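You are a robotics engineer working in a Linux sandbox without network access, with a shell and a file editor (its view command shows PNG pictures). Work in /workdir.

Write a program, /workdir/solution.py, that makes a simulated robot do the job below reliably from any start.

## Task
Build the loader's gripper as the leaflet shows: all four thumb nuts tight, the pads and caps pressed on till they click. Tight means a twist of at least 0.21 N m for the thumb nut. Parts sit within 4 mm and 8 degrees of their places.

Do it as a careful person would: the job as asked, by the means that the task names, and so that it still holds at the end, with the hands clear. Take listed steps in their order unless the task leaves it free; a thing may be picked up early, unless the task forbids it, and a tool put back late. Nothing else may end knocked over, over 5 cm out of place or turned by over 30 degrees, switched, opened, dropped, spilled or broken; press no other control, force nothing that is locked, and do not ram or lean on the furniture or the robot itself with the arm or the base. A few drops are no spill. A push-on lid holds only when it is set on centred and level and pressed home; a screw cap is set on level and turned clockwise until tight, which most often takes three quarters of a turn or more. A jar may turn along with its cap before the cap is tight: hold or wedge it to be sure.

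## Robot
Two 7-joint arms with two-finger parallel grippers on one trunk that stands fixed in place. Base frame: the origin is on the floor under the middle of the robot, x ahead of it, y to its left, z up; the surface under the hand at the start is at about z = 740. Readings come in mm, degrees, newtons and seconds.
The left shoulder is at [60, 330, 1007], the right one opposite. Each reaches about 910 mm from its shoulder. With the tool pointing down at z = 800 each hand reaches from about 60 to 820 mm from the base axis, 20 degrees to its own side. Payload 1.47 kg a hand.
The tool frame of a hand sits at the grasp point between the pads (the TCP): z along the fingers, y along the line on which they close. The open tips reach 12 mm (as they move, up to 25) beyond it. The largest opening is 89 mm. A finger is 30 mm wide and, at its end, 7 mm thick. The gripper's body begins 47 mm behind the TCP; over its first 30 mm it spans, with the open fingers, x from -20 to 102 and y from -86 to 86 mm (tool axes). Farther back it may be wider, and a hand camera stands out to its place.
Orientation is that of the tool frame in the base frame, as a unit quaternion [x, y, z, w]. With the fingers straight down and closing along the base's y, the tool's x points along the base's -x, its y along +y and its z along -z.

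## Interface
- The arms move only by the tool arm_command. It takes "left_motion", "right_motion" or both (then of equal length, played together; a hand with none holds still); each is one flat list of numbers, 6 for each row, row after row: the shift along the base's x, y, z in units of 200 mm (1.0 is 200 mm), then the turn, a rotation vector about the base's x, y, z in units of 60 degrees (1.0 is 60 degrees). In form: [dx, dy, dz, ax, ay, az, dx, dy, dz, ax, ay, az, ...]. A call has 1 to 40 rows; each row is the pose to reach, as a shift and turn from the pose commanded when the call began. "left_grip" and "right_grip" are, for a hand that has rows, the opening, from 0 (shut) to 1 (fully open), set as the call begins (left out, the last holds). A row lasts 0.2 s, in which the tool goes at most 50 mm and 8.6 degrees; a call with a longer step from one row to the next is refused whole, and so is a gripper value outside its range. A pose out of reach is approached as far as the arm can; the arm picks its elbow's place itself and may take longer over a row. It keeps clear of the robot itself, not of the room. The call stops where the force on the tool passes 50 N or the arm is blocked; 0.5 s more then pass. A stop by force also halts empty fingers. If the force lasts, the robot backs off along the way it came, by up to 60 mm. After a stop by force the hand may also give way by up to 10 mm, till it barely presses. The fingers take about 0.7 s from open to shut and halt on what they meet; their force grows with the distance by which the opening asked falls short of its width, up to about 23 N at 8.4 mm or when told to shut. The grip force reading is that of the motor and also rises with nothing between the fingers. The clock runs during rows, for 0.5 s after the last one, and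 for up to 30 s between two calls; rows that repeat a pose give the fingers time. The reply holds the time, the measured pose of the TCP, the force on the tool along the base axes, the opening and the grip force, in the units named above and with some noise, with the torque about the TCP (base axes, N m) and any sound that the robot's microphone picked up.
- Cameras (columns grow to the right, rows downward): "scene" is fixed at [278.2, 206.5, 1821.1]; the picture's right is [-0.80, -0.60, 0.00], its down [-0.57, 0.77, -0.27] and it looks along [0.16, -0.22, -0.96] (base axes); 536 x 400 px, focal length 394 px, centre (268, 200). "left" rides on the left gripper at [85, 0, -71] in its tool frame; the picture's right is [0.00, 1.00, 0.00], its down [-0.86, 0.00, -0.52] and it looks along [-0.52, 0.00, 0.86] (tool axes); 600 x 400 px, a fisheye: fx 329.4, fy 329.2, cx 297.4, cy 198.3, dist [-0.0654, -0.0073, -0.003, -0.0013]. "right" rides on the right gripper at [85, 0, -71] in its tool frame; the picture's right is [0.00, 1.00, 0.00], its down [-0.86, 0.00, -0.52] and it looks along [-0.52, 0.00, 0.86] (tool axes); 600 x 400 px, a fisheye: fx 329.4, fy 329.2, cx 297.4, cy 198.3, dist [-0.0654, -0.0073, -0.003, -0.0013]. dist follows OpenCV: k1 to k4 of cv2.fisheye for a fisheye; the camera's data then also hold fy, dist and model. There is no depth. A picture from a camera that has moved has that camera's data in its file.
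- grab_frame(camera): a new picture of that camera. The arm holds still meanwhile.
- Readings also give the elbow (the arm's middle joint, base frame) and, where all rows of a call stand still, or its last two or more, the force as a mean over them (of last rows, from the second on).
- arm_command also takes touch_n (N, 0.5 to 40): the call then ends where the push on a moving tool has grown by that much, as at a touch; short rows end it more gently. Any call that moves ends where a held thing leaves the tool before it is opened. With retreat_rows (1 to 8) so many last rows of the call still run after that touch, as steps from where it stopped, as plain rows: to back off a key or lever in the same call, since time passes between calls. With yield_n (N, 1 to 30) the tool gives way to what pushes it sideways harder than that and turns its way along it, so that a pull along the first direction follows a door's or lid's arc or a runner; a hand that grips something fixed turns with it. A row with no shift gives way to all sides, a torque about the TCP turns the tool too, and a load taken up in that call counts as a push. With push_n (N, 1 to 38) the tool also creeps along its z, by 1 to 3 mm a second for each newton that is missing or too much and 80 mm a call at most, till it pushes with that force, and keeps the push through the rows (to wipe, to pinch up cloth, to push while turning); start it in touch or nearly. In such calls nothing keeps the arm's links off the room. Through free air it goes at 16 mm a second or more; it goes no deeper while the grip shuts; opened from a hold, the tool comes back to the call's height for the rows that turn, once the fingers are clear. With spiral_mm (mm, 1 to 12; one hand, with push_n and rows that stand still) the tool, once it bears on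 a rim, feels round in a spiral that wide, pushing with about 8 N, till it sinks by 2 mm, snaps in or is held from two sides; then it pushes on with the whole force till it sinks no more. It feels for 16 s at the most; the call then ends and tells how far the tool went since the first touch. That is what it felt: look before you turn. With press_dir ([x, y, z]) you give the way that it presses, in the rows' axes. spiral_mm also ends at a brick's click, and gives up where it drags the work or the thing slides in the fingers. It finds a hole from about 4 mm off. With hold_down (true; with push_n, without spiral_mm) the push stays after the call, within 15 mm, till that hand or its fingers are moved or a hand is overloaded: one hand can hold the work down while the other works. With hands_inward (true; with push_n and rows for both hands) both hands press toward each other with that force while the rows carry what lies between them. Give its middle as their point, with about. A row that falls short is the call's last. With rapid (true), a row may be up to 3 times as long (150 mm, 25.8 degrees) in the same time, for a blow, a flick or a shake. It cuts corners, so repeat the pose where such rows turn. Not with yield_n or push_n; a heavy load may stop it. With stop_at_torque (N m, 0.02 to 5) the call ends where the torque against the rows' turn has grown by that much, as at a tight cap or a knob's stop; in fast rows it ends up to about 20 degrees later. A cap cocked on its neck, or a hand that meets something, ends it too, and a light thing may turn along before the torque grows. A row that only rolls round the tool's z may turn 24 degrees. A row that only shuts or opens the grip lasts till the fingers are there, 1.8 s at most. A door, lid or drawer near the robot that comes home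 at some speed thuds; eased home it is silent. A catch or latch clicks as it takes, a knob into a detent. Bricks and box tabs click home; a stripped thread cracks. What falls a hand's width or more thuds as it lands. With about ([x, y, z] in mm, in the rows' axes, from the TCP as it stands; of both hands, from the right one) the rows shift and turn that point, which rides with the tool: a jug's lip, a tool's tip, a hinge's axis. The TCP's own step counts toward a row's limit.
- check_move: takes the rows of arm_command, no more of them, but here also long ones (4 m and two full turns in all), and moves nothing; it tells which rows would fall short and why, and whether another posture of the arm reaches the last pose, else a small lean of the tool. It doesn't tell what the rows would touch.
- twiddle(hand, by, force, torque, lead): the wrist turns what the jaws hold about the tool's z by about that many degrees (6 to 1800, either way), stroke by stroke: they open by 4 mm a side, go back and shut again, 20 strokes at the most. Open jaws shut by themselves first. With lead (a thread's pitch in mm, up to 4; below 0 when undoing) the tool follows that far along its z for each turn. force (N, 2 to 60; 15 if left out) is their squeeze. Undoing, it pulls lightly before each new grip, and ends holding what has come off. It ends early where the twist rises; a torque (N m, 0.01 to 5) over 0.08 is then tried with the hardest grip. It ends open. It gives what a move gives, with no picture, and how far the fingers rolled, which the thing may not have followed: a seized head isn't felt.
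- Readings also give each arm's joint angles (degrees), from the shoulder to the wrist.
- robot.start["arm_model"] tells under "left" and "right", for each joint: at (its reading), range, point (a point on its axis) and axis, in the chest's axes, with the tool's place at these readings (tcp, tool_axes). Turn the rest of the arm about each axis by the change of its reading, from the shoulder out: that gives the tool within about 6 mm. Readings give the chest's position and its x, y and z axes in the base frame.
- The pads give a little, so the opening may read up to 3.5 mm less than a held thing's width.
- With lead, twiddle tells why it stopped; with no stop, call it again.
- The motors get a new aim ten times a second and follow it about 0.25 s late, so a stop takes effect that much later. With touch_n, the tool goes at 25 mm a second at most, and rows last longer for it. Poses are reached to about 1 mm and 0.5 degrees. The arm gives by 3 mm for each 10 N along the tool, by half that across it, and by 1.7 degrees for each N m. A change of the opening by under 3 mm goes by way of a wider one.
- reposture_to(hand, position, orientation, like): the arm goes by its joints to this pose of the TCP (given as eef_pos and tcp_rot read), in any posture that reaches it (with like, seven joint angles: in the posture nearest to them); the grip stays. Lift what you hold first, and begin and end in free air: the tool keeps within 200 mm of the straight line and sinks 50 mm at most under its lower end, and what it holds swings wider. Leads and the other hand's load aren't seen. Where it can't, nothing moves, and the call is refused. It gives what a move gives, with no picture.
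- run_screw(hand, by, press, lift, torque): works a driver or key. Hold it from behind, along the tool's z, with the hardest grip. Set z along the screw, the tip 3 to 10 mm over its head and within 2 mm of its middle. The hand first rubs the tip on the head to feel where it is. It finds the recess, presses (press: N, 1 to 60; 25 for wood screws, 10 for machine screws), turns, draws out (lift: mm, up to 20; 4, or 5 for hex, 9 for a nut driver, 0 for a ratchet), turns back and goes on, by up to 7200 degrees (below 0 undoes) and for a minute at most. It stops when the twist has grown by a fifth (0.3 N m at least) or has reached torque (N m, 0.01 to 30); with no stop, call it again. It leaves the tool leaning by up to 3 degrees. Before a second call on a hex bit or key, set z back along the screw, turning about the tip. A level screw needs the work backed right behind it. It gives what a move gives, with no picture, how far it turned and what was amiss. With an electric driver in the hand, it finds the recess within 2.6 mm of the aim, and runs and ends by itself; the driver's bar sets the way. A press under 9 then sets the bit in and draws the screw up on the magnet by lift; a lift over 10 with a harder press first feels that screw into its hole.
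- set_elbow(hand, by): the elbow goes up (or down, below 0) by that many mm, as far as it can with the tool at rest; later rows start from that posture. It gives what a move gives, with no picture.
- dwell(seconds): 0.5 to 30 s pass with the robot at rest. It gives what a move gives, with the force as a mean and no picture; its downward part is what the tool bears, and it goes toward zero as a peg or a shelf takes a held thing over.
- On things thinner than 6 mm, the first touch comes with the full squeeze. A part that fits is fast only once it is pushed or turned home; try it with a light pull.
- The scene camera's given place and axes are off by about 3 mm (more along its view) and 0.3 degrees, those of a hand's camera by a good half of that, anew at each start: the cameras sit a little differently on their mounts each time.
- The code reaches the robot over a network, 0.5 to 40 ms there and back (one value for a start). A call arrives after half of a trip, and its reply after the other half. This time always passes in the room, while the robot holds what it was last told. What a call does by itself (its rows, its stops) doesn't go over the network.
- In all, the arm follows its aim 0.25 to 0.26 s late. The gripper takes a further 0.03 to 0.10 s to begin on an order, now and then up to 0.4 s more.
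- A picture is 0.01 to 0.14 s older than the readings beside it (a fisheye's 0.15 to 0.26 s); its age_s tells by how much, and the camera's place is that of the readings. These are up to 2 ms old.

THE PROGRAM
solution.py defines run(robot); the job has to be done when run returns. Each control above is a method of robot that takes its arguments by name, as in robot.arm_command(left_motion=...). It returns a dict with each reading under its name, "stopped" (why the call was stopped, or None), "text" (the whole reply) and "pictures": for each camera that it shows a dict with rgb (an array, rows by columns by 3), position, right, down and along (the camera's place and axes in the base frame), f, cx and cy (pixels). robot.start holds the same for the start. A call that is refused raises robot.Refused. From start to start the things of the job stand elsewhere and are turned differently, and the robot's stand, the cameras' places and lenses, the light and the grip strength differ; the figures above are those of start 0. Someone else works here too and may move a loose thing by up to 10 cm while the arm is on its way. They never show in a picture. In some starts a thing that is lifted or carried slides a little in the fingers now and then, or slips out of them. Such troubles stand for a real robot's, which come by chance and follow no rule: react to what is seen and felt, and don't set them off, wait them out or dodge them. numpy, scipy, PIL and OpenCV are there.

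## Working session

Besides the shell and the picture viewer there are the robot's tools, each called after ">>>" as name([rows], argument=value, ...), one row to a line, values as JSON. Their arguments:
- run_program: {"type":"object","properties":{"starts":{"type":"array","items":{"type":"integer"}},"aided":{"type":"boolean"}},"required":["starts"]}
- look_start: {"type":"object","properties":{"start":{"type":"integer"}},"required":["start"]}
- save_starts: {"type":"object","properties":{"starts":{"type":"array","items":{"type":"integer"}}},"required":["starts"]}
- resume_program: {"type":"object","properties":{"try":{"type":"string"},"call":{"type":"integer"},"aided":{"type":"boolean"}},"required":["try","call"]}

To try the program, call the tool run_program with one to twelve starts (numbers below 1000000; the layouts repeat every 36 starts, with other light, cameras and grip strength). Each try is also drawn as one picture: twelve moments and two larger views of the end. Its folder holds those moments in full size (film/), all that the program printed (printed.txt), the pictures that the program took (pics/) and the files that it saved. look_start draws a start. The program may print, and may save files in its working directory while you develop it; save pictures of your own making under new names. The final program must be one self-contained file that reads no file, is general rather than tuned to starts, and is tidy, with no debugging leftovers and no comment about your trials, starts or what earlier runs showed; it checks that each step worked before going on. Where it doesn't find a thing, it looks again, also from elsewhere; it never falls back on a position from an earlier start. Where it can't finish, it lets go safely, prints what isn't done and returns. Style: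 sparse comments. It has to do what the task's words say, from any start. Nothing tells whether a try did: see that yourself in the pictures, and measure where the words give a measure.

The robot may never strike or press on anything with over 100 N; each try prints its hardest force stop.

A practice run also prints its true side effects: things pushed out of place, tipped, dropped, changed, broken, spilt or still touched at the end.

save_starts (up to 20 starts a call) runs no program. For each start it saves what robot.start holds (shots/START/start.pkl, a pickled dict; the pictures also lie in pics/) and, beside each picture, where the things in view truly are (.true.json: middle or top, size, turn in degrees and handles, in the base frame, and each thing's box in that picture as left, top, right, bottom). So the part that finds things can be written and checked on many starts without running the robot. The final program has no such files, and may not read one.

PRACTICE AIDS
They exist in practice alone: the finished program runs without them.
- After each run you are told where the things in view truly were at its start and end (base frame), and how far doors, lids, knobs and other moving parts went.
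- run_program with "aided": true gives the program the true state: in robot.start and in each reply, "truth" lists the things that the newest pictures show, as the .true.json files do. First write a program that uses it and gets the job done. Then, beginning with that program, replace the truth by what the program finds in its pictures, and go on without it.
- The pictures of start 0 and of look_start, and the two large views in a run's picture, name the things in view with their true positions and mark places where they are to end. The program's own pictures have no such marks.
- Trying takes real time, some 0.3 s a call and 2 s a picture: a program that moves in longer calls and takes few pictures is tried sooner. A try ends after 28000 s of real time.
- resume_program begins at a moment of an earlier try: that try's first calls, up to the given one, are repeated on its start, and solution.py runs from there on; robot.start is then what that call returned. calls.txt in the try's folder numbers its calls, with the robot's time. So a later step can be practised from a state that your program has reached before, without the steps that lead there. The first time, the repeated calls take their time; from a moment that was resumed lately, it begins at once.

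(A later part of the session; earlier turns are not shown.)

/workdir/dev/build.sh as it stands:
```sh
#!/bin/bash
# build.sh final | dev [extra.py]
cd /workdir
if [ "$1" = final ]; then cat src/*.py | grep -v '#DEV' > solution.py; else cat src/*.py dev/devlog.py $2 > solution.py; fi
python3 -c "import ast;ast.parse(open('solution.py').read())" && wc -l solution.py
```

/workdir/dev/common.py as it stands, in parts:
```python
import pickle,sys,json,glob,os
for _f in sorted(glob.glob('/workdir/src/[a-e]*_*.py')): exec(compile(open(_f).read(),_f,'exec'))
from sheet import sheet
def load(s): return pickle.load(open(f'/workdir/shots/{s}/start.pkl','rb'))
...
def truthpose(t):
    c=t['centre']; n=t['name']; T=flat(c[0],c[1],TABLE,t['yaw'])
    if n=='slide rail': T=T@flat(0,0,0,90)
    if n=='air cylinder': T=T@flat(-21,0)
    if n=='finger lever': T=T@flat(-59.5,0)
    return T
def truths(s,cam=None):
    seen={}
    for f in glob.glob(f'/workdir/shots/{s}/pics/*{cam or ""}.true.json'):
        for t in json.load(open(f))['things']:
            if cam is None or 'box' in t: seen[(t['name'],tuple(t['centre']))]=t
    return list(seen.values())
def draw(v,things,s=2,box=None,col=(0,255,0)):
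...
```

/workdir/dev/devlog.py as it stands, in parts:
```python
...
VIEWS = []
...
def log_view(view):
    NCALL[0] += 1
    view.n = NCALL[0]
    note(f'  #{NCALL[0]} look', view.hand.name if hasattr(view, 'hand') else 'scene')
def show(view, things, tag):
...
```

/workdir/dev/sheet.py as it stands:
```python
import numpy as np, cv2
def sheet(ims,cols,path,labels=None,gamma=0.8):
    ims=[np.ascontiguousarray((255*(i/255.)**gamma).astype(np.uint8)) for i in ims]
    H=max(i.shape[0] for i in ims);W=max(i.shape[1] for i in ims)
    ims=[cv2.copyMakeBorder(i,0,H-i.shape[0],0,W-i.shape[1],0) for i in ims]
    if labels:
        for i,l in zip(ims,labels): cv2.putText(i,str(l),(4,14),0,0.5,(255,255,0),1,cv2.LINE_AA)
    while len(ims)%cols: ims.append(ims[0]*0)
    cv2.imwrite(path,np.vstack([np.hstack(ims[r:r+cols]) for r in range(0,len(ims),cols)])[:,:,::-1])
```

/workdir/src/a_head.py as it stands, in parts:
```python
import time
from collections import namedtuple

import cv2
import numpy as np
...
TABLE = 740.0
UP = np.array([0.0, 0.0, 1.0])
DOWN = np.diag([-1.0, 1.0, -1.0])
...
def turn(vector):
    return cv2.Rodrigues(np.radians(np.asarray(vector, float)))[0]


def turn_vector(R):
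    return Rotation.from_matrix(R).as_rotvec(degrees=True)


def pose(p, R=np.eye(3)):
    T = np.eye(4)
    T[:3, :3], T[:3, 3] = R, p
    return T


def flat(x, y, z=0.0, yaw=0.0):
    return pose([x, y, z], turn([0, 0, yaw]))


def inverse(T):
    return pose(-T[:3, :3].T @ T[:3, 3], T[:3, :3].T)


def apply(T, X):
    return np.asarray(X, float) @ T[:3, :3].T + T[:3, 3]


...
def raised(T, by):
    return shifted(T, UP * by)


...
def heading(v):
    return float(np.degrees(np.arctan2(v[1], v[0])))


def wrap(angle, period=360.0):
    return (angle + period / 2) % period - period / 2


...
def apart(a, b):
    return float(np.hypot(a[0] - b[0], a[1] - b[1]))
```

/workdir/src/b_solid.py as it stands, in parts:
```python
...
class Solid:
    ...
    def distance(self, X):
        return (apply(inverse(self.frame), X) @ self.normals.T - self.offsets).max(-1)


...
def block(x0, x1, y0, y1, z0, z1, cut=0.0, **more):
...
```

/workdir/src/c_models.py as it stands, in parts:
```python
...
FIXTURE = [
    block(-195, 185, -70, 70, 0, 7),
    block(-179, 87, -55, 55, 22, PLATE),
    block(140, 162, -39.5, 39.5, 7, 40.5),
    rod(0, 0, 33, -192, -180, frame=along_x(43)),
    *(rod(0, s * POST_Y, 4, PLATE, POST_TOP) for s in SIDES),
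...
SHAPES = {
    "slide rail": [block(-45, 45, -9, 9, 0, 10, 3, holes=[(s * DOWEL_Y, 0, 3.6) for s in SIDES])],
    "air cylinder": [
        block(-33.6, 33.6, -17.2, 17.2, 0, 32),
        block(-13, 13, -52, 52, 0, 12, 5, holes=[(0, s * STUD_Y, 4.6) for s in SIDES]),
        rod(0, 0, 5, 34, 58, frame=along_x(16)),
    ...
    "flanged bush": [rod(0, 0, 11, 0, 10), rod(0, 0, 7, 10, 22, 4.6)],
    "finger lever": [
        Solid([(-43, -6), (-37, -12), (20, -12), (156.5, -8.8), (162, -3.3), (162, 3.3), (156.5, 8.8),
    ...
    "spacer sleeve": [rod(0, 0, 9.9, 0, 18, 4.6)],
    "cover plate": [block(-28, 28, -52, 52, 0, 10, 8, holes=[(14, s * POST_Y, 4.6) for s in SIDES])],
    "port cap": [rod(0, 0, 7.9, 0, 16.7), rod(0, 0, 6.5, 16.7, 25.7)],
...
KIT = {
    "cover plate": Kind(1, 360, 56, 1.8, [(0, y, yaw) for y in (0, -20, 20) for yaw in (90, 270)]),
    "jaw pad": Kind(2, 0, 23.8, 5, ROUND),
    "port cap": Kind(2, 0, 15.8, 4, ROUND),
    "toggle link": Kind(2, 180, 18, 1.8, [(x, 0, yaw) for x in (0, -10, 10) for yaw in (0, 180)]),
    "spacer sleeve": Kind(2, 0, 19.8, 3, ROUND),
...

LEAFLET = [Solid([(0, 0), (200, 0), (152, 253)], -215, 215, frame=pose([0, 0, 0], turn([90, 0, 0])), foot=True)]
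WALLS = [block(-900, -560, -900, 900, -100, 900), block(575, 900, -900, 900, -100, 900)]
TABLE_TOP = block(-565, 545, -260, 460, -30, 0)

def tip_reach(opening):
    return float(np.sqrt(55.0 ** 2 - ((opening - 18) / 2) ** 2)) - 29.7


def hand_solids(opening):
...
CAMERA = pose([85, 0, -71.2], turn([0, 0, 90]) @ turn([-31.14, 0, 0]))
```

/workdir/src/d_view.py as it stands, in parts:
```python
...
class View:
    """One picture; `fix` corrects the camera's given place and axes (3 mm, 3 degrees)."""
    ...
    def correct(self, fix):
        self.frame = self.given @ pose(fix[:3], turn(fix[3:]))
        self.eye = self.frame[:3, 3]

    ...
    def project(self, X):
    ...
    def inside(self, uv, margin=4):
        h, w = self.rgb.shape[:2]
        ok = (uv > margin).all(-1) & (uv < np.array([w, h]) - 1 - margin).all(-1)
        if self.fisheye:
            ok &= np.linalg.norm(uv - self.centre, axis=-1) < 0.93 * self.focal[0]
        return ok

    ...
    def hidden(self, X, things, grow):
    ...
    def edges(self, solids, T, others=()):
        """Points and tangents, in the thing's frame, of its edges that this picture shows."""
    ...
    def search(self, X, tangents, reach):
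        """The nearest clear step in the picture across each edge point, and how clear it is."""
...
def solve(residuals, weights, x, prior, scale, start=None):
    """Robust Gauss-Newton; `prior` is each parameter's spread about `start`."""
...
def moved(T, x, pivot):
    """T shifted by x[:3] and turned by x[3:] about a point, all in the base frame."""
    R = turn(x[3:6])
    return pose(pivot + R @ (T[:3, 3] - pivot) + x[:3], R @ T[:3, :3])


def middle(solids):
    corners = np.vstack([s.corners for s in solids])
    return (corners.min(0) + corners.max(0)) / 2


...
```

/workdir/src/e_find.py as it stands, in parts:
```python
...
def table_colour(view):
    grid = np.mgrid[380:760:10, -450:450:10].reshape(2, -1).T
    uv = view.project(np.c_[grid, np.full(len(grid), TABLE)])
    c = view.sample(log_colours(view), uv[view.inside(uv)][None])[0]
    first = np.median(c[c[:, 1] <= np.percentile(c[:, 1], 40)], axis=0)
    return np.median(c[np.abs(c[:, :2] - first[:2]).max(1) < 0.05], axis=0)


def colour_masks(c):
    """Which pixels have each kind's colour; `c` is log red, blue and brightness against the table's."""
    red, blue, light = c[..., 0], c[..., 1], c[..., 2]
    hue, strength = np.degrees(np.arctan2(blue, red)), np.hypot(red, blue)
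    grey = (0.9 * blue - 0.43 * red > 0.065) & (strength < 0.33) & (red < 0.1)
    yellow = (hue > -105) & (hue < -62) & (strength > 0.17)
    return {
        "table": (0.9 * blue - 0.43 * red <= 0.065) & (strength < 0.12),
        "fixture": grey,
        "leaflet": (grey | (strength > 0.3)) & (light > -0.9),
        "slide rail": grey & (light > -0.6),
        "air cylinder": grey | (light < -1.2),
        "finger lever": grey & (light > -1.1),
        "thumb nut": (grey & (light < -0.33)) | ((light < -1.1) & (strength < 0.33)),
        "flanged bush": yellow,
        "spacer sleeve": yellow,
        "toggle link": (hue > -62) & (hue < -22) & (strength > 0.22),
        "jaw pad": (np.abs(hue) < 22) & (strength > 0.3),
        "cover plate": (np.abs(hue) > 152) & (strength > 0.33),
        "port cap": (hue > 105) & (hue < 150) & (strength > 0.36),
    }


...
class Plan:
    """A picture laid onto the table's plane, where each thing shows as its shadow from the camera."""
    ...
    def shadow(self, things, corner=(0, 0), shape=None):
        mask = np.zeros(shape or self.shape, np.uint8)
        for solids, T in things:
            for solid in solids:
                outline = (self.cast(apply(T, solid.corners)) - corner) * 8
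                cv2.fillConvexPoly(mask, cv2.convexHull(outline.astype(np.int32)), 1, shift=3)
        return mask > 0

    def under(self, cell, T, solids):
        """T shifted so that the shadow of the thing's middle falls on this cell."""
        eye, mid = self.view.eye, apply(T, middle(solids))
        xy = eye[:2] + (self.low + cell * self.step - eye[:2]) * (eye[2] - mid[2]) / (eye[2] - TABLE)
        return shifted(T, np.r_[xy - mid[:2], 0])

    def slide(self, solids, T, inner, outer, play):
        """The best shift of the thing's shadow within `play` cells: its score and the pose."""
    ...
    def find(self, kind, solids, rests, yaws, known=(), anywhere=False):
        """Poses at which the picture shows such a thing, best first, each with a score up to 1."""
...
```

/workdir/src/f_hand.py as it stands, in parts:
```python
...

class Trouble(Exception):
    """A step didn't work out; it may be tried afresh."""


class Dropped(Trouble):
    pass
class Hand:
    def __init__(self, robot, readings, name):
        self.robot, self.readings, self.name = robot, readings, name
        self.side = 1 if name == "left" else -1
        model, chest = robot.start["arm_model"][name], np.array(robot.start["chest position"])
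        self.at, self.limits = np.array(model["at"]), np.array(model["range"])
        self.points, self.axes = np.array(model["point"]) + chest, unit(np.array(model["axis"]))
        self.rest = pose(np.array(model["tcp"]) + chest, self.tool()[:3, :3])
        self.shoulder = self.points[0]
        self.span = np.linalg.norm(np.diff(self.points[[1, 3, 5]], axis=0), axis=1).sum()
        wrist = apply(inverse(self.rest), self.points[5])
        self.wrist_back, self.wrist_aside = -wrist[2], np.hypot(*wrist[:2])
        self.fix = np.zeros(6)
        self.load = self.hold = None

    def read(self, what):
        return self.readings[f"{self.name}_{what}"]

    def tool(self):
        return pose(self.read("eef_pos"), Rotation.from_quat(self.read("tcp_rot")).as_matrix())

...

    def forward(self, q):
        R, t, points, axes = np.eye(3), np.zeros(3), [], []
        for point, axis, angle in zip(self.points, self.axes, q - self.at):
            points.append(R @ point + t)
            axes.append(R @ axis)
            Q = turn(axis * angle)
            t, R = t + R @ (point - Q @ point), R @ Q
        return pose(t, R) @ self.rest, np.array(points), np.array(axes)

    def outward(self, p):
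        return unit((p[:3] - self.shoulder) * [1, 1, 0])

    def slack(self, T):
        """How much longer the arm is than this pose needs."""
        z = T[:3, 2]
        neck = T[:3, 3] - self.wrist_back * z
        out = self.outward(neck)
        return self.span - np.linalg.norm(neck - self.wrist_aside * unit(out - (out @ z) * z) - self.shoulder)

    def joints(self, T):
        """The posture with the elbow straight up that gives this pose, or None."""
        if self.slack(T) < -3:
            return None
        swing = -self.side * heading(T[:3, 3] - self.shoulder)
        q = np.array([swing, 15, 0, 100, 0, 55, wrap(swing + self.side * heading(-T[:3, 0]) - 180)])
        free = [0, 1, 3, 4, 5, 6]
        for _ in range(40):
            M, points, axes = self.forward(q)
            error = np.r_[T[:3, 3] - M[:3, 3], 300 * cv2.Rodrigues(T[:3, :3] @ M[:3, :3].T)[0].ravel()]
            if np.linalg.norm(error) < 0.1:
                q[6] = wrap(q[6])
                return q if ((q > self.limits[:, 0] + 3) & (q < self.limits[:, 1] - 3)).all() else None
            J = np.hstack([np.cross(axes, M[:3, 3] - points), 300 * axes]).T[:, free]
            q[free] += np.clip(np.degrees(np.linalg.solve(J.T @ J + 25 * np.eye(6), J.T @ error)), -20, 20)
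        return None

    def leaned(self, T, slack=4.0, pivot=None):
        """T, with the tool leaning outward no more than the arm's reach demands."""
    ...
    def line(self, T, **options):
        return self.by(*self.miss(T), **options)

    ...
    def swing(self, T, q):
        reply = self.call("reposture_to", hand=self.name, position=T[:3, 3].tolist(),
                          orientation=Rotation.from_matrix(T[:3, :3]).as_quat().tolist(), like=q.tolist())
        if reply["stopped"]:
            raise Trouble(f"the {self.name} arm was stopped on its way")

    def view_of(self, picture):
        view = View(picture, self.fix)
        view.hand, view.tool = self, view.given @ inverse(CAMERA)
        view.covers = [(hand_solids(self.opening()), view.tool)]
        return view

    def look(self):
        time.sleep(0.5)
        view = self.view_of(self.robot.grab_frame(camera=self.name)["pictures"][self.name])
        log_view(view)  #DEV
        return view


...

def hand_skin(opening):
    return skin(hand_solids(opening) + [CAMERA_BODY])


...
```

View /workdir/v/a.png

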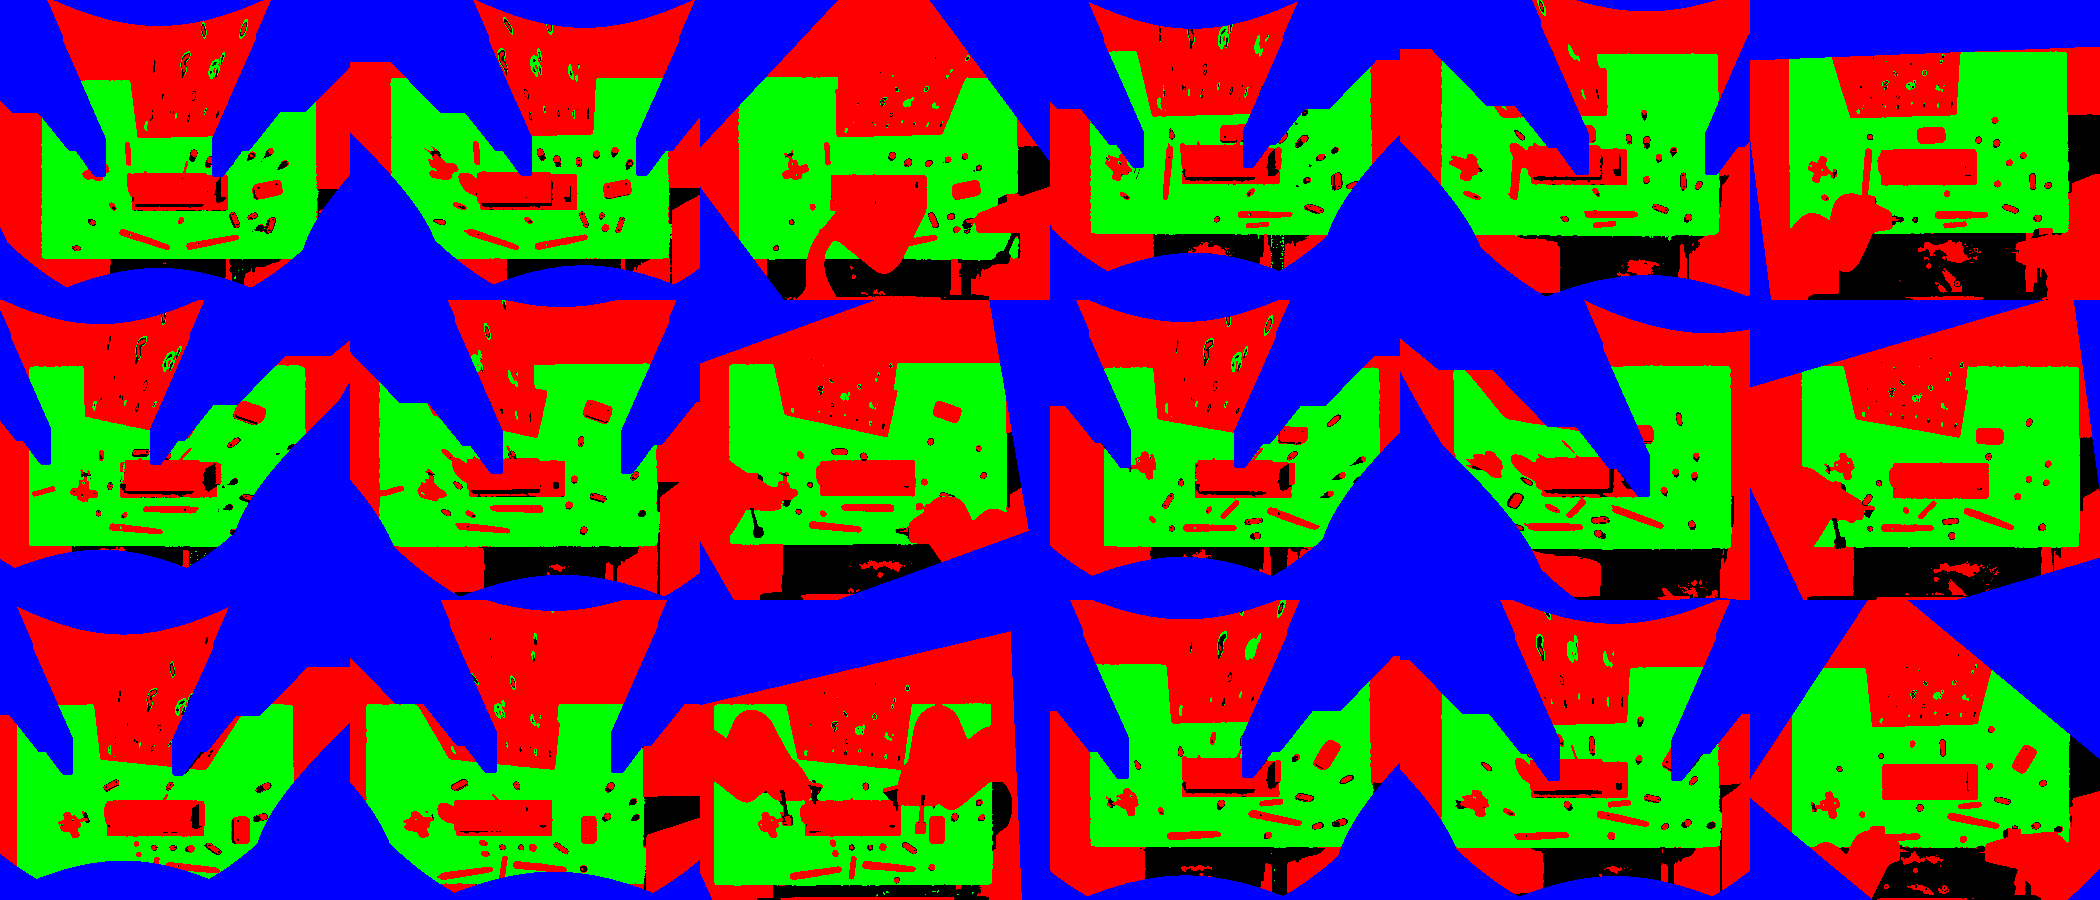

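```bash
cd /workdir && git init -q 2>/dev/null; mv src/f_hand.py src/g_hand.py && cat > src/f_bench.py <<'E'


# ---------------------------------------------------------------- what is where on the bench

class Trouble(Exception):
    """A step didn't work out; it may be tried afresh."""


class Part:
    def __init__(self, kind, T, seen_from=np.inf):
        self.kind, self.T, self.seen_from = kind, T, seen_from
        self.solids, self.kit = SHAPES[kind], KIT[kind]

    def thing(self):
        return self.solids, self.T

    def centre(self):
        return apply(self.T, middle(self.solids))

    def play(self, shift, spin):
        return shift, shift, 0, 0, 0, spin * bool(self.kit.period)


class Bench:
    def __init__(self, views):
        self.loose, self.fitted = [], []
        plans = [Plan(v, v.table, (150, -700), (1350, 700), 3.0) for v in views]
        hits = [T for p in plans for _, T in p.find("fixture", FIXTURE, [np.eye(4)], [range(-105, -70, 5)], anywhere=True)[:1]]
        self.base, support = max((fit(views, FIXTURE, T, ON_TABLE) for T in hits), key=lambda h: h[1], default=(None, 0))
        if support < 0.35:
            raise Trouble("the fixture isn't in sight")
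        self.find_leaflet(views)

    def find_leaflet(self, views):
        plans = [Plan(v, v.table, (150, -700), (1350, 700), 4.0) for v in views]
        bare = np.float32(np.any([p.masks["table"] for p in plans], axis=0))
        foot, play = [block(0, 100, -215, 215, 0, 0.1)], np.array([28, 70])
        _, self.leaflet = max((plans[0].slide(foot, self.base @ flat(0, 230, 0, yaw), 1 - bare, bare, play)
                               for yaw in range(66, 115, 2)), key=lambda hit: hit[0])

    def built(self, without=None):
        return [(FIXTURE, self.base)] + [p.thing() for p in self.fitted if p is not without]

    def things(self, without=None):
        return self.built(without) + [(LEAFLET, self.leaflet)] + [p.thing() for p in self.loose if p is not without]

    def obstacles(self, without=None):
        return self.things(without) + [(WALLS, self.base)]

    def on_table(self, p, margin=0.0):
        return TABLE_TOP.distance(apply(inverse(self.base), [p[0], p[1], TABLE - 15])[None] * [1, 1, 0] - [0, 0, 500]) < -margin

    def in_sight(self, view, part):
        """The share of the part that this picture can show."""
        X = apply(part.T, np.vstack([s.points[::2] for s in part.solids]))
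        ok = view.inside(view.project(X), 8) & ~view.hidden(X, view.covers, 1.0)
        return float((ok & ~view.hidden(X, self.things(part), -0.5)).mean())

    def confirm(self, plan, part):
        """Refit a loose part in this picture; False if it isn't there."""
        view, others = plan.view, self.things(part)
        far = np.linalg.norm(part.centre() - view.eye)
        reaches = (10, 6, 3, 2, 1.5) if far < 0.7 * part.seen_from else (4, 2, 1.5)
        T, support = fit([view], part.solids, part.T, part.play(5, 5), others, reaches)
        if support < 0.5 or plan.share(part.kind, part.solids, T, others) < 0.4:
            return False
        if far < 1.3 * part.seen_from:
            part.T, part.seen_from = T, far
        return True

    def study(self, view, centre, radius, step):
        """Bring the list of loose parts up to date around a point; gives those that the picture shows."""
        plan = Plan(view, view.table, centre[:2] - radius, centre[:2] + radius, step)
        shown = []
        for part in [p for p in self.loose if np.abs(p.centre() - centre)[:2].max() < radius - 40]:
            sight = self.in_sight(view, part)
            if sight > 0.45 and self.confirm(plan, part):
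                shown.append(part)
            elif sight > 0.8 and np.linalg.norm(part.centre() - view.eye) < max(1.5 * part.seen_from, 350):
                note('gone', part.kind, part.T[:3, 3])  #DEV
                self.loose.remove(part)
        for kind, kit in KIT.items():
            if sum(p.kind == kind for p in self.fitted) == kit.count:
                continue
            yaws = np.arange(0, kit.period, 5 if kind == "finger lever" else 10) if kit.period else [0]
            for score, T in plan.find(kind, SHAPES[kind], [np.eye(4)], [yaws], self.things()):
                part = Part(kind, T, np.linalg.norm(T[:3, 3] - view.eye))
                twins = [T, T @ flat(0, 0, 0, 180)] if kind == "cover plate" else [T]
                part.T, support = max((fit([view], part.solids, M, part.play(20, 20), self.things(), (8, 5, 3, 2, 1.5))
                                       for M in twins), key=lambda hit: hit[1])
                clear = all(apart(part.centre(), p.centre()) > 12 for p in self.loose)
                if clear and score > 0.4 and support > 0.6 and score + support > 1.25 and self.in_sight(view, part) > 0.6:
                    note('new', kind, part.T[:3, 3], heading(part.T[:, 0]), score, support)  #DEV
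                    self.loose.append(part)
                    shown.append(part)
        return shown

    def missing(self):
        return [kind for kind, kit in KIT.items() if sum(p.kind == kind for p in self.loose + self.fitted) < kit.count]


def calibrate(views, base):
    """Fit the fixture's pose and both hand cameras' errors together to these pictures."""
    names = sorted({v.name for v in views})
    x, prior = np.zeros(3 + 6 * len(names)), np.array([5, 5, 2] + [1.8, 1.8, 1.8, 0.2, 0.2, 0.2] * len(names))

    def place(y):
        for view in views:
            view.correct(y[3 + 6 * names.index(view.name):][:6])
        return moved(base, np.r_[y[:2], 0, 0, 0, y[2]], base[:3, 3])

    for reach in (9, 6, 4, 2.5, 1.5, 1.5):
        T, seen = place(x), []
        for view in views:
            P, t = view.edges(FIXTURE, T)
            seen.append((view, P, *view.search(apply(T, P), t @ T[:3, :3].T, reach)))

        def residuals(y):
            M = place(y)
            return np.concatenate([((v.project(apply(M, P)) - q) * n).sum(1) for v, P, q, n, _ in seen])

        x, r, _ = solve(residuals, np.concatenate([s[-1] for s in seen]) * 0.3, x, prior, reach / 3)
    note('calibrated', x, float(np.median(np.abs(r))))  #DEV
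    return place(x), {name: x[3 + 6 * i:][:6] for i, name in enumerate(names)}
E
python3 - <<'E'
p='/workdir/src/g_hand.py'; s=open(p).read()
s=s.replace('''class Trouble(Exception):
    """A step didn't work out; it may be tried afresh."""


''','')
open(p,'w').write(s)
p='/workdir/src/e_find.py'; s=open(p).read()
s=s.replace('''        "leaflet": (grey | (strength > 0.3)) & (light > -0.9),\n''','')
s=s.replace('''    def under(self''','''    def share(self, kind, solids, T, others):
        """How much of the thing's shadow has its colour."""
        body = self.shadow([(solids, T)]) & self.seen & ~self.shadow(others)
        return float(self.masks[kind][body].mean()) if body.sum() > 10 else 1.0

    def under(self''')
open(p,'w').write(s)
p='/workdir/src/f_bench.py'; s=open(p).read()
s=s.replace('''        return TABLE_TOP.distance(apply(inverse(self.base), [p[0], p[1], TABLE - 15])[None] * [1, 1, 0] - [0, 0, 500]) < -margin
''','''        return TABLE_TOP.distance(apply(inverse(self.base), p)) < -margin
''')
open(p,'w').write(s)
p='/workdir/src/c_models.py'; s=open(p).read()
s=s.replace("TABLE_TOP = block(-565, 545, -260, 460, -30, 0)","TABLE_TOP = block(-565, 545, -260, 460, -900, 900)")
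s=s.replace(", foot=True)]",")]")
open(p,'w').write(s)
p='/workdir/dev/common.py'; s=open(p).read()
s=s.replace("[a-e]*_*.py","[a-z]_*.py")
s+='''
QUIET=[True]
def note(*a):
    if not QUIET[0]: print(*[np.round(x,2).tolist() if isinstance(x,np.ndarray) else (round(x,2) if isinstance(x,float) else x) for x in a])
def show(*a): pass
def views_of(d):
    out=[]
    for c in ('left','right','scene'):
        v=View(d['pictures'][c],np.zeros(6)); v.name=c; v.table=table_colour(v)
        if c!='scene': v.covers=[(hand_solids(88.5),v.given@inverse(CAMERA))]
        out.append(v)
    return out
'''
open(p,'w').write(s)
E
cd dev && cat > t.py <<'E'
from common import *
import time as tm
ims=[]
for s in map(int,sys.argv[2:]):
    d=load(s); V=views_of(d); t0=tm.time()
    B=Bench(V); t1=tm.time()
    for v in V[:2]: B.study(v,B.base[:3,3]+[100,0,0],600,2.0)
    TR=truths(s); bad=[]
    for p in B.loose:
        e=[(apart(p.T[:2,3],truthpose(t)[:2,3]),abs(wrap(heading(p.T[:,0])-heading(truthpose(t)[:,0]),p.kit.period or 1e-3))) for t in TR if t['name']==p.kind]
        e=min(e) if e else (99,0)
        if (e[0]>10 and p.kind!='thumb nut') or e[1]>4: bad.append((p.kind,p.T[:2,3].round().tolist(),np.round(e).tolist()))
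    L=inverse(B.base)@B.leaflet
    print(s,f'{t1-t0:.0f}+{tm.time()-t1:.0f}s','leaflet',L[:2,3].round(),round(heading(L[:,0])),'n',len(B.loose),'missing',B.missing(),bad)
    ims.append(draw(V[2],B.things(),1))
sheet(ims,4,'../v/%s.png'%sys.argv[1])
E
python3 t.py a 0 1 2 3 4 5 6 7 8 9 > /tmp/a.txt 2>&1 & python3 t.py b 10 11 12 13 14 15 16 17 18 19 > /tmp/b.txt 2>&1; wait; cat /tmp/a.txt /tmp/b.txt
```

```text
0 4+9s leaflet [ 44. 234.] 92 n 19 missing [] []
1 4+7s leaflet [-116.  218.] 86 n 19 missing [] []
2 4+10s leaflet [-28. 234.] 90 n 18 missing ['port cap'] []
3 3+10s leaflet [ 72. 226.] 86 n 19 missing [] []
4 3+10s leaflet [-80. 246.] 82 n 19 missing [] []
5 3+6s leaflet [-148.  214.] 78 n 19 missing [] []
6 3+7s leaflet [-32. 234.] 96 n 18 missing ['port cap'] []
7 3+8s leaflet [-36. 206.] 86 n 18 missing ['flanged bush'] []
8 3+7s leaflet [-24. 222.] 84 n 18 missing ['spacer sleeve'] []
9 4+8s leaflet [128. 210.] 90 n 19 missing [] []
10 4+10s leaflet [ 20. 242.] 96 n 19 missing [] [('flanged bush', [660.0, 362.0], [11.0, 0.0])]
11 3+7s leaflet [-28. 218.] 86 n 19 missing [] []
12 3+7s leaflet [-48. 214.] 88 n 19 missing [] []
13 3+7s leaflet [ 60. 210.] 92 n 12 missing ['jaw pad', 'port cap', 'spacer sleeve', 'finger lever', 'air cylinder', 'thumb nut'] []
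14 4+7s leaflet [-116.  210.] 90 n 19 missing [] [('toggle link', [616.0, -436.0], [4.0, 8.0])]
15 3+8s leaflet [-72. 210.] 98 n 19 missing [] []
16 3+7s leaflet [-120.  222.] 80 n 19 missing [] []
17 3+10s leaflet [-128.  191.] 76 n 19 missing [] []
18 4+7s leaflet [ 12. 206.] 86 n 19 missing [] []
19 4+8s leaflet [-136.  222.] 78 n 17 missing ['jaw pad', 'thumb nut'] []
```

View /workdir/v/b.png

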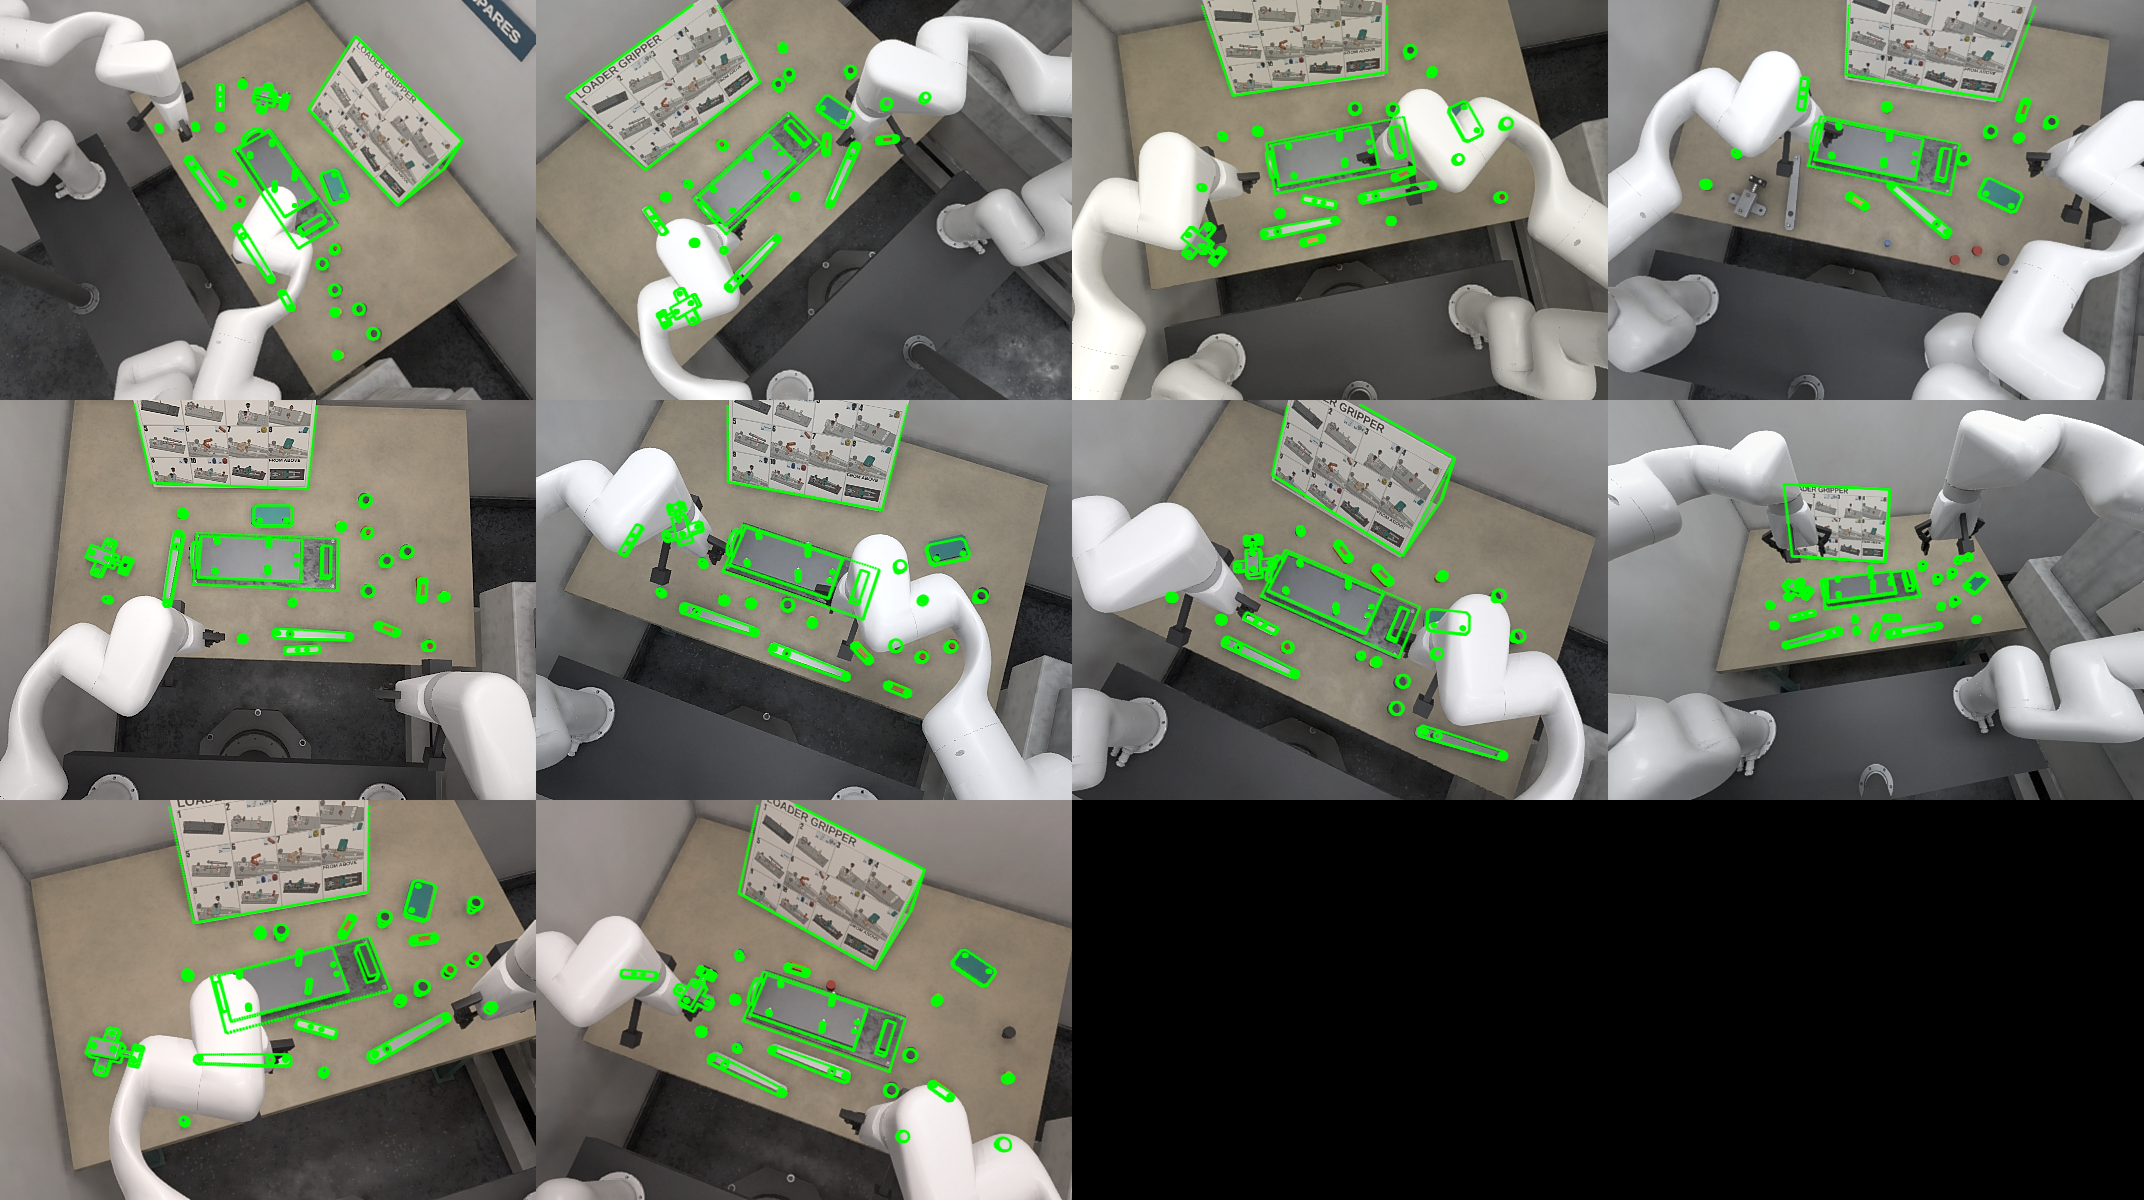

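```bash
cd /workdir && python3 - <<'E'
p='/workdir/src/g_hand.py'; s=open(p).read()
s=s.replace('''        self.load = self.hold = None
''','''        self.table = table_colour(View(robot.start["pictures"][name], self.fix))
        self.load = self.hold = None
        self.parked = False
''')
s=s.replace('''        view.hand, view.tool = self, view.given @ inverse(CAMERA)
''','''        view.name, view.table, view.tool = self.name, self.table, view.given @ inverse(CAMERA)
''')
s=s.replace('''    def forward(self, q):''','''    def thing(self):
        return hand_solids(self.opening()) + [CAMERA_BODY], self.tool()

    def skin(self):
        points = hand_skin(round(self.opening()))
        return np.vstack([points, apply(self.hold, skin(self.load.solids))]) if self.load else points

    def forward(self, q):''')
s=s.replace('''def hand_skin(opening):''','''@lru_cache(None)
def hand_skin(opening):''')
open(p,'w').write(s)
p='/workdir/src/a_head.py'; s=open(p).read()
s=s.replace("from collections import namedtuple\n","from collections import namedtuple\nfrom functools import lru_cache\n")
open(p,'w').write(s)
p='/workdir/dev/devlog.py'; s=open(p).read()
s=s.replace("view.hand.name if hasattr(view, 'hand') else 'scene')","view.name, view.tool[:3, 3])\n    VIEWS.append(dict(n=view.n, name=view.name, tool=view.tool))")
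open(p,'w').write(s)
E
cat > src/h_mover.py <<'E'


# ---------------------------------------------------------------- moving about and choosing grips

def aimed(x, y, z, yaw, pitch=0.0):
    """A tool pose; at yaw 0 the camera is toward -x, and pitch lifts the camera's side."""
    return pose([x, y, z], turn([0, 0, yaw]) @ DOWN @ turn([0, pitch, 0]))


def gripping(x, y, yaw, pitch, tips, width):
    """The tool pose that pinches at (x, y) with the fingers' lowest corner at height `tips`."""
    aside = np.clip(0.4 * pitch, -9, 9)
    z = tips + (15 - abs(aside)) * abs(np.sin(np.radians(pitch)))
    return aimed(x, y, z, yaw, pitch) @ pose([aside, 0, -tip_reach(width)])


Grip = namedtuple("Grip", "cost hand tool width opening")


class Mover:
    def __init__(self, robot):
        self.robot, self.readings = robot, dict(robot.start)
        self.hands = [Hand(robot, self.readings, name) for name in ("left", "right")]
        self.bench = None

    def other(self, hand):
        return self.hands[hand is self.hands[0]]

    def route(self, hand, goal):
        """Poses to swing through: the lowest way that keeps hand and load clear of everything."""
        X, things = hand.skin(), self.bench.obstacles(hand.load) + [self.other(hand).thing()]

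        def free(T, margin=12):
            P = apply(T, X)
            return P[:, 2].min() > TABLE + 36 + margin and gap(P, things, margin) >= margin

        def lifted(T):
            return next((M for M in (hand.leaned(raised(T, h)) for h in range(0, 300, 10)) if free(M, 16)), hand.leaned(T))

        def clear(qs):
            return all(free(hand.forward(q)[0], 8) for a, b in zip(qs, qs[1:])
                       for q in np.linspace(a, b, int(np.abs(b - a).max() / 3) + 2)[1:-1])

        ends = [lifted(hand.tool()), lifted(goal)]
        for detour in (False, True):
            for floor in np.arange(min(T[2, 3] for T in ends), 1130, 20):
                way = [hand.leaned(raised(T, max(0, floor - T[2, 3]))) for T in ends]
                qs = [hand.joints(T, margin=-6) for T in way]
                if qs[0] is None:
                    qs[0] = np.array(hand.read("joint angles"))
                if qs[1] is None:
                    break
                if detour:
                    via = hand.joints(aimed(420, 200 * hand.side, floor, 180))
                    qs[1:1] = [np.r_[via[:6], q[6]] for q in qs]
                if clear(qs):
                    return way, qs
        raise Trouble(f"the {hand.name} arm has no free way")

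    def travel(self, hand, goal):
        if not self.other(hand).parked:
            self.park(self.other(hand))
        hand.parked = False
        self.follow(hand, goal)

    def follow(self, hand, goal):
        (first, last), qs = self.route(hand, goal)
        if first[2, 3] > hand.tool()[2, 3] + 3:
            hand.line(first)
        for a, b in zip(qs, qs[1:]):
            for q in np.linspace(a, b, int(abs(b[0] - a[0]) / 65) + 2)[1:]:
                hand.swing(last if np.allclose(q, qs[-1]) else hand.forward(q)[0], q)
        goal = hand.leaned(goal)
        if last[2, 3] > goal[2, 3] + 1 and hand.line(goal)["stopped"]:
            raise Trouble(f"the {hand.name} hand met something on its way down")

    def park(self, hand):
        self.follow(hand, aimed(290, 360 * hand.side, 1060, 180))
        hand.parked = True

    def cost(self, hand, T, opening, things, lean=0.0):
        """How awkward it is to bring the open fingers straight down to this pose; inf if they can't get there."""
        M = hand.leaned(T, 3)
        leaning = np.linalg.norm(turn_vector(M[:3, :3] @ T[:3, :3].T))
        if leaning > lean + 0.01 or hand.side * T[1, 3] < -230:
            return np.inf
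        q = hand.joints(M, margin=8)
        if q is None:
            return np.inf
        P = apply(M, hand_skin(round(opening)))
        if gap(P, things, 2) < 0.4 or gap(P, self.bench.upright(), 18) < 18:
            return np.inf
        room = min(gap(P + UP * h, things, 8) for h in (7, 20, 35))
        if room < 1.2:
            return np.inf
        return 24 / room - 3 + 4 * leaning + max(0, abs(q[6]) - 120) / 60 + max(0, 30 - hand.slack(M)) / 15

    def grips(self, hand, part, pitches=(0,)):
        """The ways in which this hand can pick the part up, each at its least pitch."""
        kit, things, found = part.kit, self.bench.things(part), []
        for x, y, yaw in kit.grips:
            for pitch in pitches:
                T = part.T @ gripping(x, y, yaw, pitch, kit.tips, kit.width)
                cost, opening = min((self.cost(hand, T, kit.width + 2 * spare, things) + 8 / spare, kit.width + 2 * spare)
                                    for spare in (8, 5, 3))
                if cost < np.inf:
                    cost += apart((x, y), kit.grips[0]) / 12 + abs(pitch) / 5 - hand.side * T[1, 3] / 300
                    found.append(Grip(cost, hand, T, kit.width, opening))
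                    break
        return found

    def seating(self, hand, part, hold, seat, lean=3.0):
        """The best of the part's equal poses in a seat, for a hand that holds it so: cost and pose."""
        things, opening = self.bench.things(part), part.kit.width + 8
        poses = [seat @ flat(0, 0, 0, yaw) for yaw in range(0, 360, part.kit.period or 15)]
        return min(((self.cost(hand, S @ inverse(hold), opening, things, lean), S) for S in poses), key=lambda c: c[0])
E
cat > src/i_job.py <<'E'


# ---------------------------------------------------------------- the job

class Job(Mover):
    def survey(self):
        pictures = self.robot.start["pictures"]
        views = [hand.view_of(pictures[hand.name]) for hand in self.hands]
        scene = View(pictures["scene"], np.zeros(6))
        scene.table = table_colour(scene)
        self.bench = bench = Bench(views + [scene])
        note('base', bench.base[:3, 3], heading(bench.base[:, 0]))  #DEV
        for hand in self.hands:
            x, y, _ = apply(bench.base, [-15 - 35 * hand.side, 0, 0])
            for yaw in (45, 135, 225, 315):
                self.travel(hand, aimed(x, y, TABLE + 150, yaw + heading(hand.outward(np.r_[x, y, 0]))))
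                views.append(hand.look())
        bench.base, fixes = calibrate(views, bench.base)
        note('base', bench.base[:3, 3], heading(bench.base[:, 0]))  #DEV
        for hand in self.hands:
            hand.fix = fixes[hand.name]
        bench.find_leaflet(views + [scene])
        for i, view in enumerate(views):
            bench.study(view, bench.base[:3, 3], 600 if i < 2 else 320, 2.0)
        self.search(bench.missing)

    def search(self, wanted):
        """Look the table over, place by place, for as long as something is wanted."""
        bench = self.bench
        spots = [(s * X, Y, yaw) for X, Y, yaw in ((330, 0, 90), (150, -150, 150), (350, 120, 30), (380, -120, 0), (120, 60, 200))
                 for s in SIDES]
        for X, Y, yaw in spots:
            if not wanted():
                return
            note('search', wanted())  #DEV
            hand = self.hands[X > 0]
            x, y, _ = apply(bench.base, [X, Y, 0])
            poses = [aimed(x, y, 980, -hand.side * yaw + more, 12) for more in (0, 30, -30, 60)]
            T = next((T for T in poses if hand.joints(hand.leaned(T), margin=8) is not None), None)
            if T is not None:
                self.travel(hand, T)
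                bench.study(hand.look(), T[:3, 3], 450, 2.0)

    def choose(self, kind, seat):
        """The part of this kind and the grip with which it is most easily brought to its seat."""
        best = (np.inf, None, None, False)
        for part in [p for p in self.bench.loose if p.kind == kind]:
            for hand in self.hands:
                grips = sorted(self.grips(hand, part), key=lambda g: g.cost)
                for grip in grips[:None if part.kit.period else 1]:
                    cost = grip.cost + self.seating(hand, part, inverse(grip.tool) @ part.T, seat)[0] + 0.5 * hand.parked
                    if cost < best[0]:
                        best = (cost, part, grip, True)
        return best[1:]

    def pick(self, part, grip):
        hand, bench = grip.hand, self.bench
        G = inverse(part.T) @ grip.tool
        if abs(hand.opening() - grip.opening) > 2:
            hand.grip(grip.opening)
        self.travel(hand, raised(grip.tool, 62 - part.kit.tips))
        before = part.T
        view = hand.look()
        shown = bench.study(view, part.centre(), 190, 1.2)
        show(view, [part.thing()] + bench.things(part), 'pre')  #DEV
        note('pre', part.kind, part.T[:3, 3], part.T[:3, 3] - before[:3, 3], heading(part.T[:, 0]))  #DEV
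        if part not in shown:
            raise Trouble(f"the {part.kind} isn't where it was")
        T = part.T @ G
        if self.cost(hand, T, grip.opening, bench.things(part), 1.0) == np.inf:
            raise Trouble(f"the {part.kind} needs another grip")
        hand.line(hand.leaned(raised(T, 46 - part.kit.tips), 1))
        if hand.line(T, step=5, touch_n=4)["stopped"]:
            raise Trouble(f"the fingers met something beside the {part.kind}")
        hand.grip(0)
        if not grip.width - 5 < hand.opening() < grip.width + 1.5:
            hand.grip(grip.opening)
            raise Trouble(f"the fingers missed the {part.kind}")
        view = hand.look()
        part.T, support = fit([view], part.solids, part.T, part.play(1.5, 2), bench.things(part))
        hand.load, hand.hold = part, inverse(view.tool) @ part.T
        show(view, [part.thing()], 'grip')  #DEV
        note('hold', hand.hold[:3, 3], inverse(G)[:3, 3], turn_vector(hand.hold[:3, :3] @ G[:3, :3]), support)  #DEV
        bench.loose.remove(part)

    def in_hand(self, hand):
        """Look at the held part; gives the picture and where the part is."""
        part, view = hand.load, hand.look()
        T0 = view.tool @ hand.hold
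        pivot = apply(view.tool, [0, 0, 15])
        T, support = fit([view], part.solids, T0, (0.5, 0.5, 0.1, 0.2, 0.2, 0.5 * bool(part.kit.period)), (), axes=view.tool[:3, :3], pivot=pivot)
        F, s2 = fit([view], part.solids, T0, (3, 0.5, 3, 0.5, 5, 0.5 * bool(part.kit.period)), (), axes=view.tool[:3, :3], pivot=pivot)  #DEV
        for M, s in ((T, support), (F, s2)): note('in hand', (inverse(view.tool) @ M)[:3, 3] - hand.hold[:3, 3], turn_vector((inverse(view.tool) @ M)[:3, :3] @ hand.hold[:3, :3].T), s)  #DEV
        show(view, [(part.solids, T)] + self.bench.built(), 'hand')  #DEV
        return view, T

    def insert(self, hand, seat, entry, clear):
        part, bench = hand.load, self.bench
        cost, S = self.seating(hand, part, hand.hold, seat)
        back = inverse(hand.hold)
        self.travel(hand, raised(S, clear + 22) @ back)
        above = raised(S, entry + 4)
        hand.line(hand.leaned(above @ back, 3, above[:3, 3]), step=10)
        for _ in range(3):
            view, T = self.in_hand(hand)
            B, s = fit([view], FIXTURE, bench.base, (0.5, 0.5, 0, 0, 0, 0.1), [(part.solids, T)] + bench.built()[1:], (3, 2, 1.5), pivot=S[:3, 3])  #DEV
            note('fixture here', apply(B @ inverse(bench.base), S[:3, 3]) - S[:3, 3], s)  #DEV
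            goal = hand.leaned(above @ inverse(T) @ view.tool, 3, above[:3, 3])
            shift, spin = goal[:3, 3] - view.tool[:3, 3], turn_vector(goal[:3, :3] @ view.tool[:3, :3].T)
            note('correct', shift, spin)  #DEV
            if np.linalg.norm(shift[:2]) < 0.2 and np.linalg.norm(spin) < 0.25:
                break
            hand.by(shift, spin)
        height = T[2, 3] - view.tool[2, 3]
        hand.by(-UP * 8, step=1, touch_n=8)
        left = hand.tool()[2, 3] + height - S[2, 3]
        if left > 6:
            hand.by(-UP * (left - 4), step=4, touch_n=8)
        hand.by(-UP * 9, step=1, touch_n=6)
        note('SEAT', part.kind, hand.tool()[2, 3] + height - S[2, 3])  #DEV
        part.T = S

    def release(self, hand):
        part = hand.load
        hand.load = None
        hand.by(UP * 0.3 * max(0, hand.read("contact_force")[2]))
        hand.grip(part.kit.width + 8)
        hand.by(UP * 40)
        self.bench.fitted.append(part)
        view = hand.look()
        T, support = fit([view], part.solids, part.T, part.play(1, 2), self.bench.things(part))
        show(view, [(part.solids, T)] + self.bench.built(part), 'done')  #DEV
        note('done', part.kind, (inverse(self.bench.base) @ T)[:3, 3], heading((inverse(self.bench.base) @ T)[:, 0]), support)  #DEV
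        part.T = T

    def mount(self, kind, seat, entry, clear=None):
        for _ in range(4):
            try:
                part, grip, direct = self.choose(kind, seat)
                self.pick(part, grip)
                break
            except Trouble as trouble:
                note('TROUBLE', trouble)  #DEV
        top = seat[2, 3] - TABLE
        self.insert(grip.hand, seat, entry - top, (clear or entry) - top)
        return grip.hand
E
cat > dev/x1.py <<'E'


def run(robot):
    job = Job(robot)
    job.survey()
    F = job.bench.base
    h = job.mount("slide rail", F @ flat(DOWEL_X, 0, PLATE, 90), DOWEL_TOP)
    job.release(h)
    h = job.mount("air cylinder", F @ flat(STUD_X, 0, PLATE), STUD_TOP)
    job.release(h)
    h = job.mount("thumb nut", F @ flat(STUD_X, -STUD_Y, 44), STUD_TOP)
    print(h.name, h.tool()[:3, 3])
E
python3 - <<'E'
p='/workdir/src/g_hand.py'; s=open(p).read()
s=s.replace("def joints(self, T):","def joints(self, T, margin=3):")
s=s.replace("return q if ((q > self.limits[:, 0] + 3) & (q < self.limits[:, 1] - 3)).all() else None","return q if ((q > self.limits[:, 0] + margin) & (q < self.limits[:, 1] - margin)).all() else None")
open(p,'w').write(s)
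p='/workdir/src/f_bench.py'; s=open(p).read()
s=s.replace('''    def obstacles(self''','''    def upright(self):
        return [(LEAFLET, self.leaflet), (WALLS, self.base)]

    def obstacles(self''')
open(p,'w').write(s)
E
dev/build.sh dev dev/x1.py; cd dev; cat > t.py <<'E'
from common import *
import time as tm
class R:
    def __init__(s,d): s.start=d
for s in (0,):
    d=load(s); J=Job(R(d)); V=views_of(d); B=J.bench=Bench(V)
    for v in V[:2]: B.study(v,B.base[:3,3],600,2.0)
    F=B.base
    for k,S in (("slide rail", F @ flat(DOWEL_X, 0, PLATE, 90)),("air cylinder", F @ flat(STUD_X, 0, PLATE)),("thumb nut", F @ flat(STUD_X, -STUD_Y, 44))):
        t0=tm.time(); p,g,_=J.choose(k,S); print(k,p.T[:3,3],g.hand.name,g.cost,g.opening,g.tool[:3,3],tm.time()-t0)
        t0=tm.time(); w,q=J.route(g.hand,raised(g.tool,60)); print([x[:3,3].round() for x in w],np.round(q),tm.time()-t0)
E
python3 t.py
```

```text
1137 solution.py
slide rail [727.38452206 182.08685212 740.        ] left 1.133374556775041 34 [727.38452206 182.08685212 767.1       ] 0.6397261619567871
[array([ 386.,   63., 1082.]), array([727., 182., 827.])] [[  39.  -11.    0.  110.    0.   81. -141.]
 [  12.   52.    0.   62.    0.   66. -164.]] 0.11349129676818848
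air cylinder [656.15995329 308.41755213 740.        ] left -0.03956554214017194 50.4 [665.54520412 311.86966264 778.68529213] 0.5199494361877441
[array([ 386.,   63., 1082.]), array([666., 312., 839.])] [[  39.  -11.    0.  110.    0.   81. -141.]
 [   2.   34.    0.   92.   -0.   54.   22.]] 0.2415008544921875
thumb nut [ 663.81052792 -405.90195184  740.        ] right -0.35300650612319706 44.2 [ 663.81052792 -405.90195184  788.06303498] 7.750425100326538
[array([ 397., -238., 1074.]), array([ 664., -406.,  848.])] [[  15.  -25.    0.  124.   -0.   82. -165.]
 [  -7.   33.    0.   91.    0.   56.  113.]] 0.34224843978881836
```

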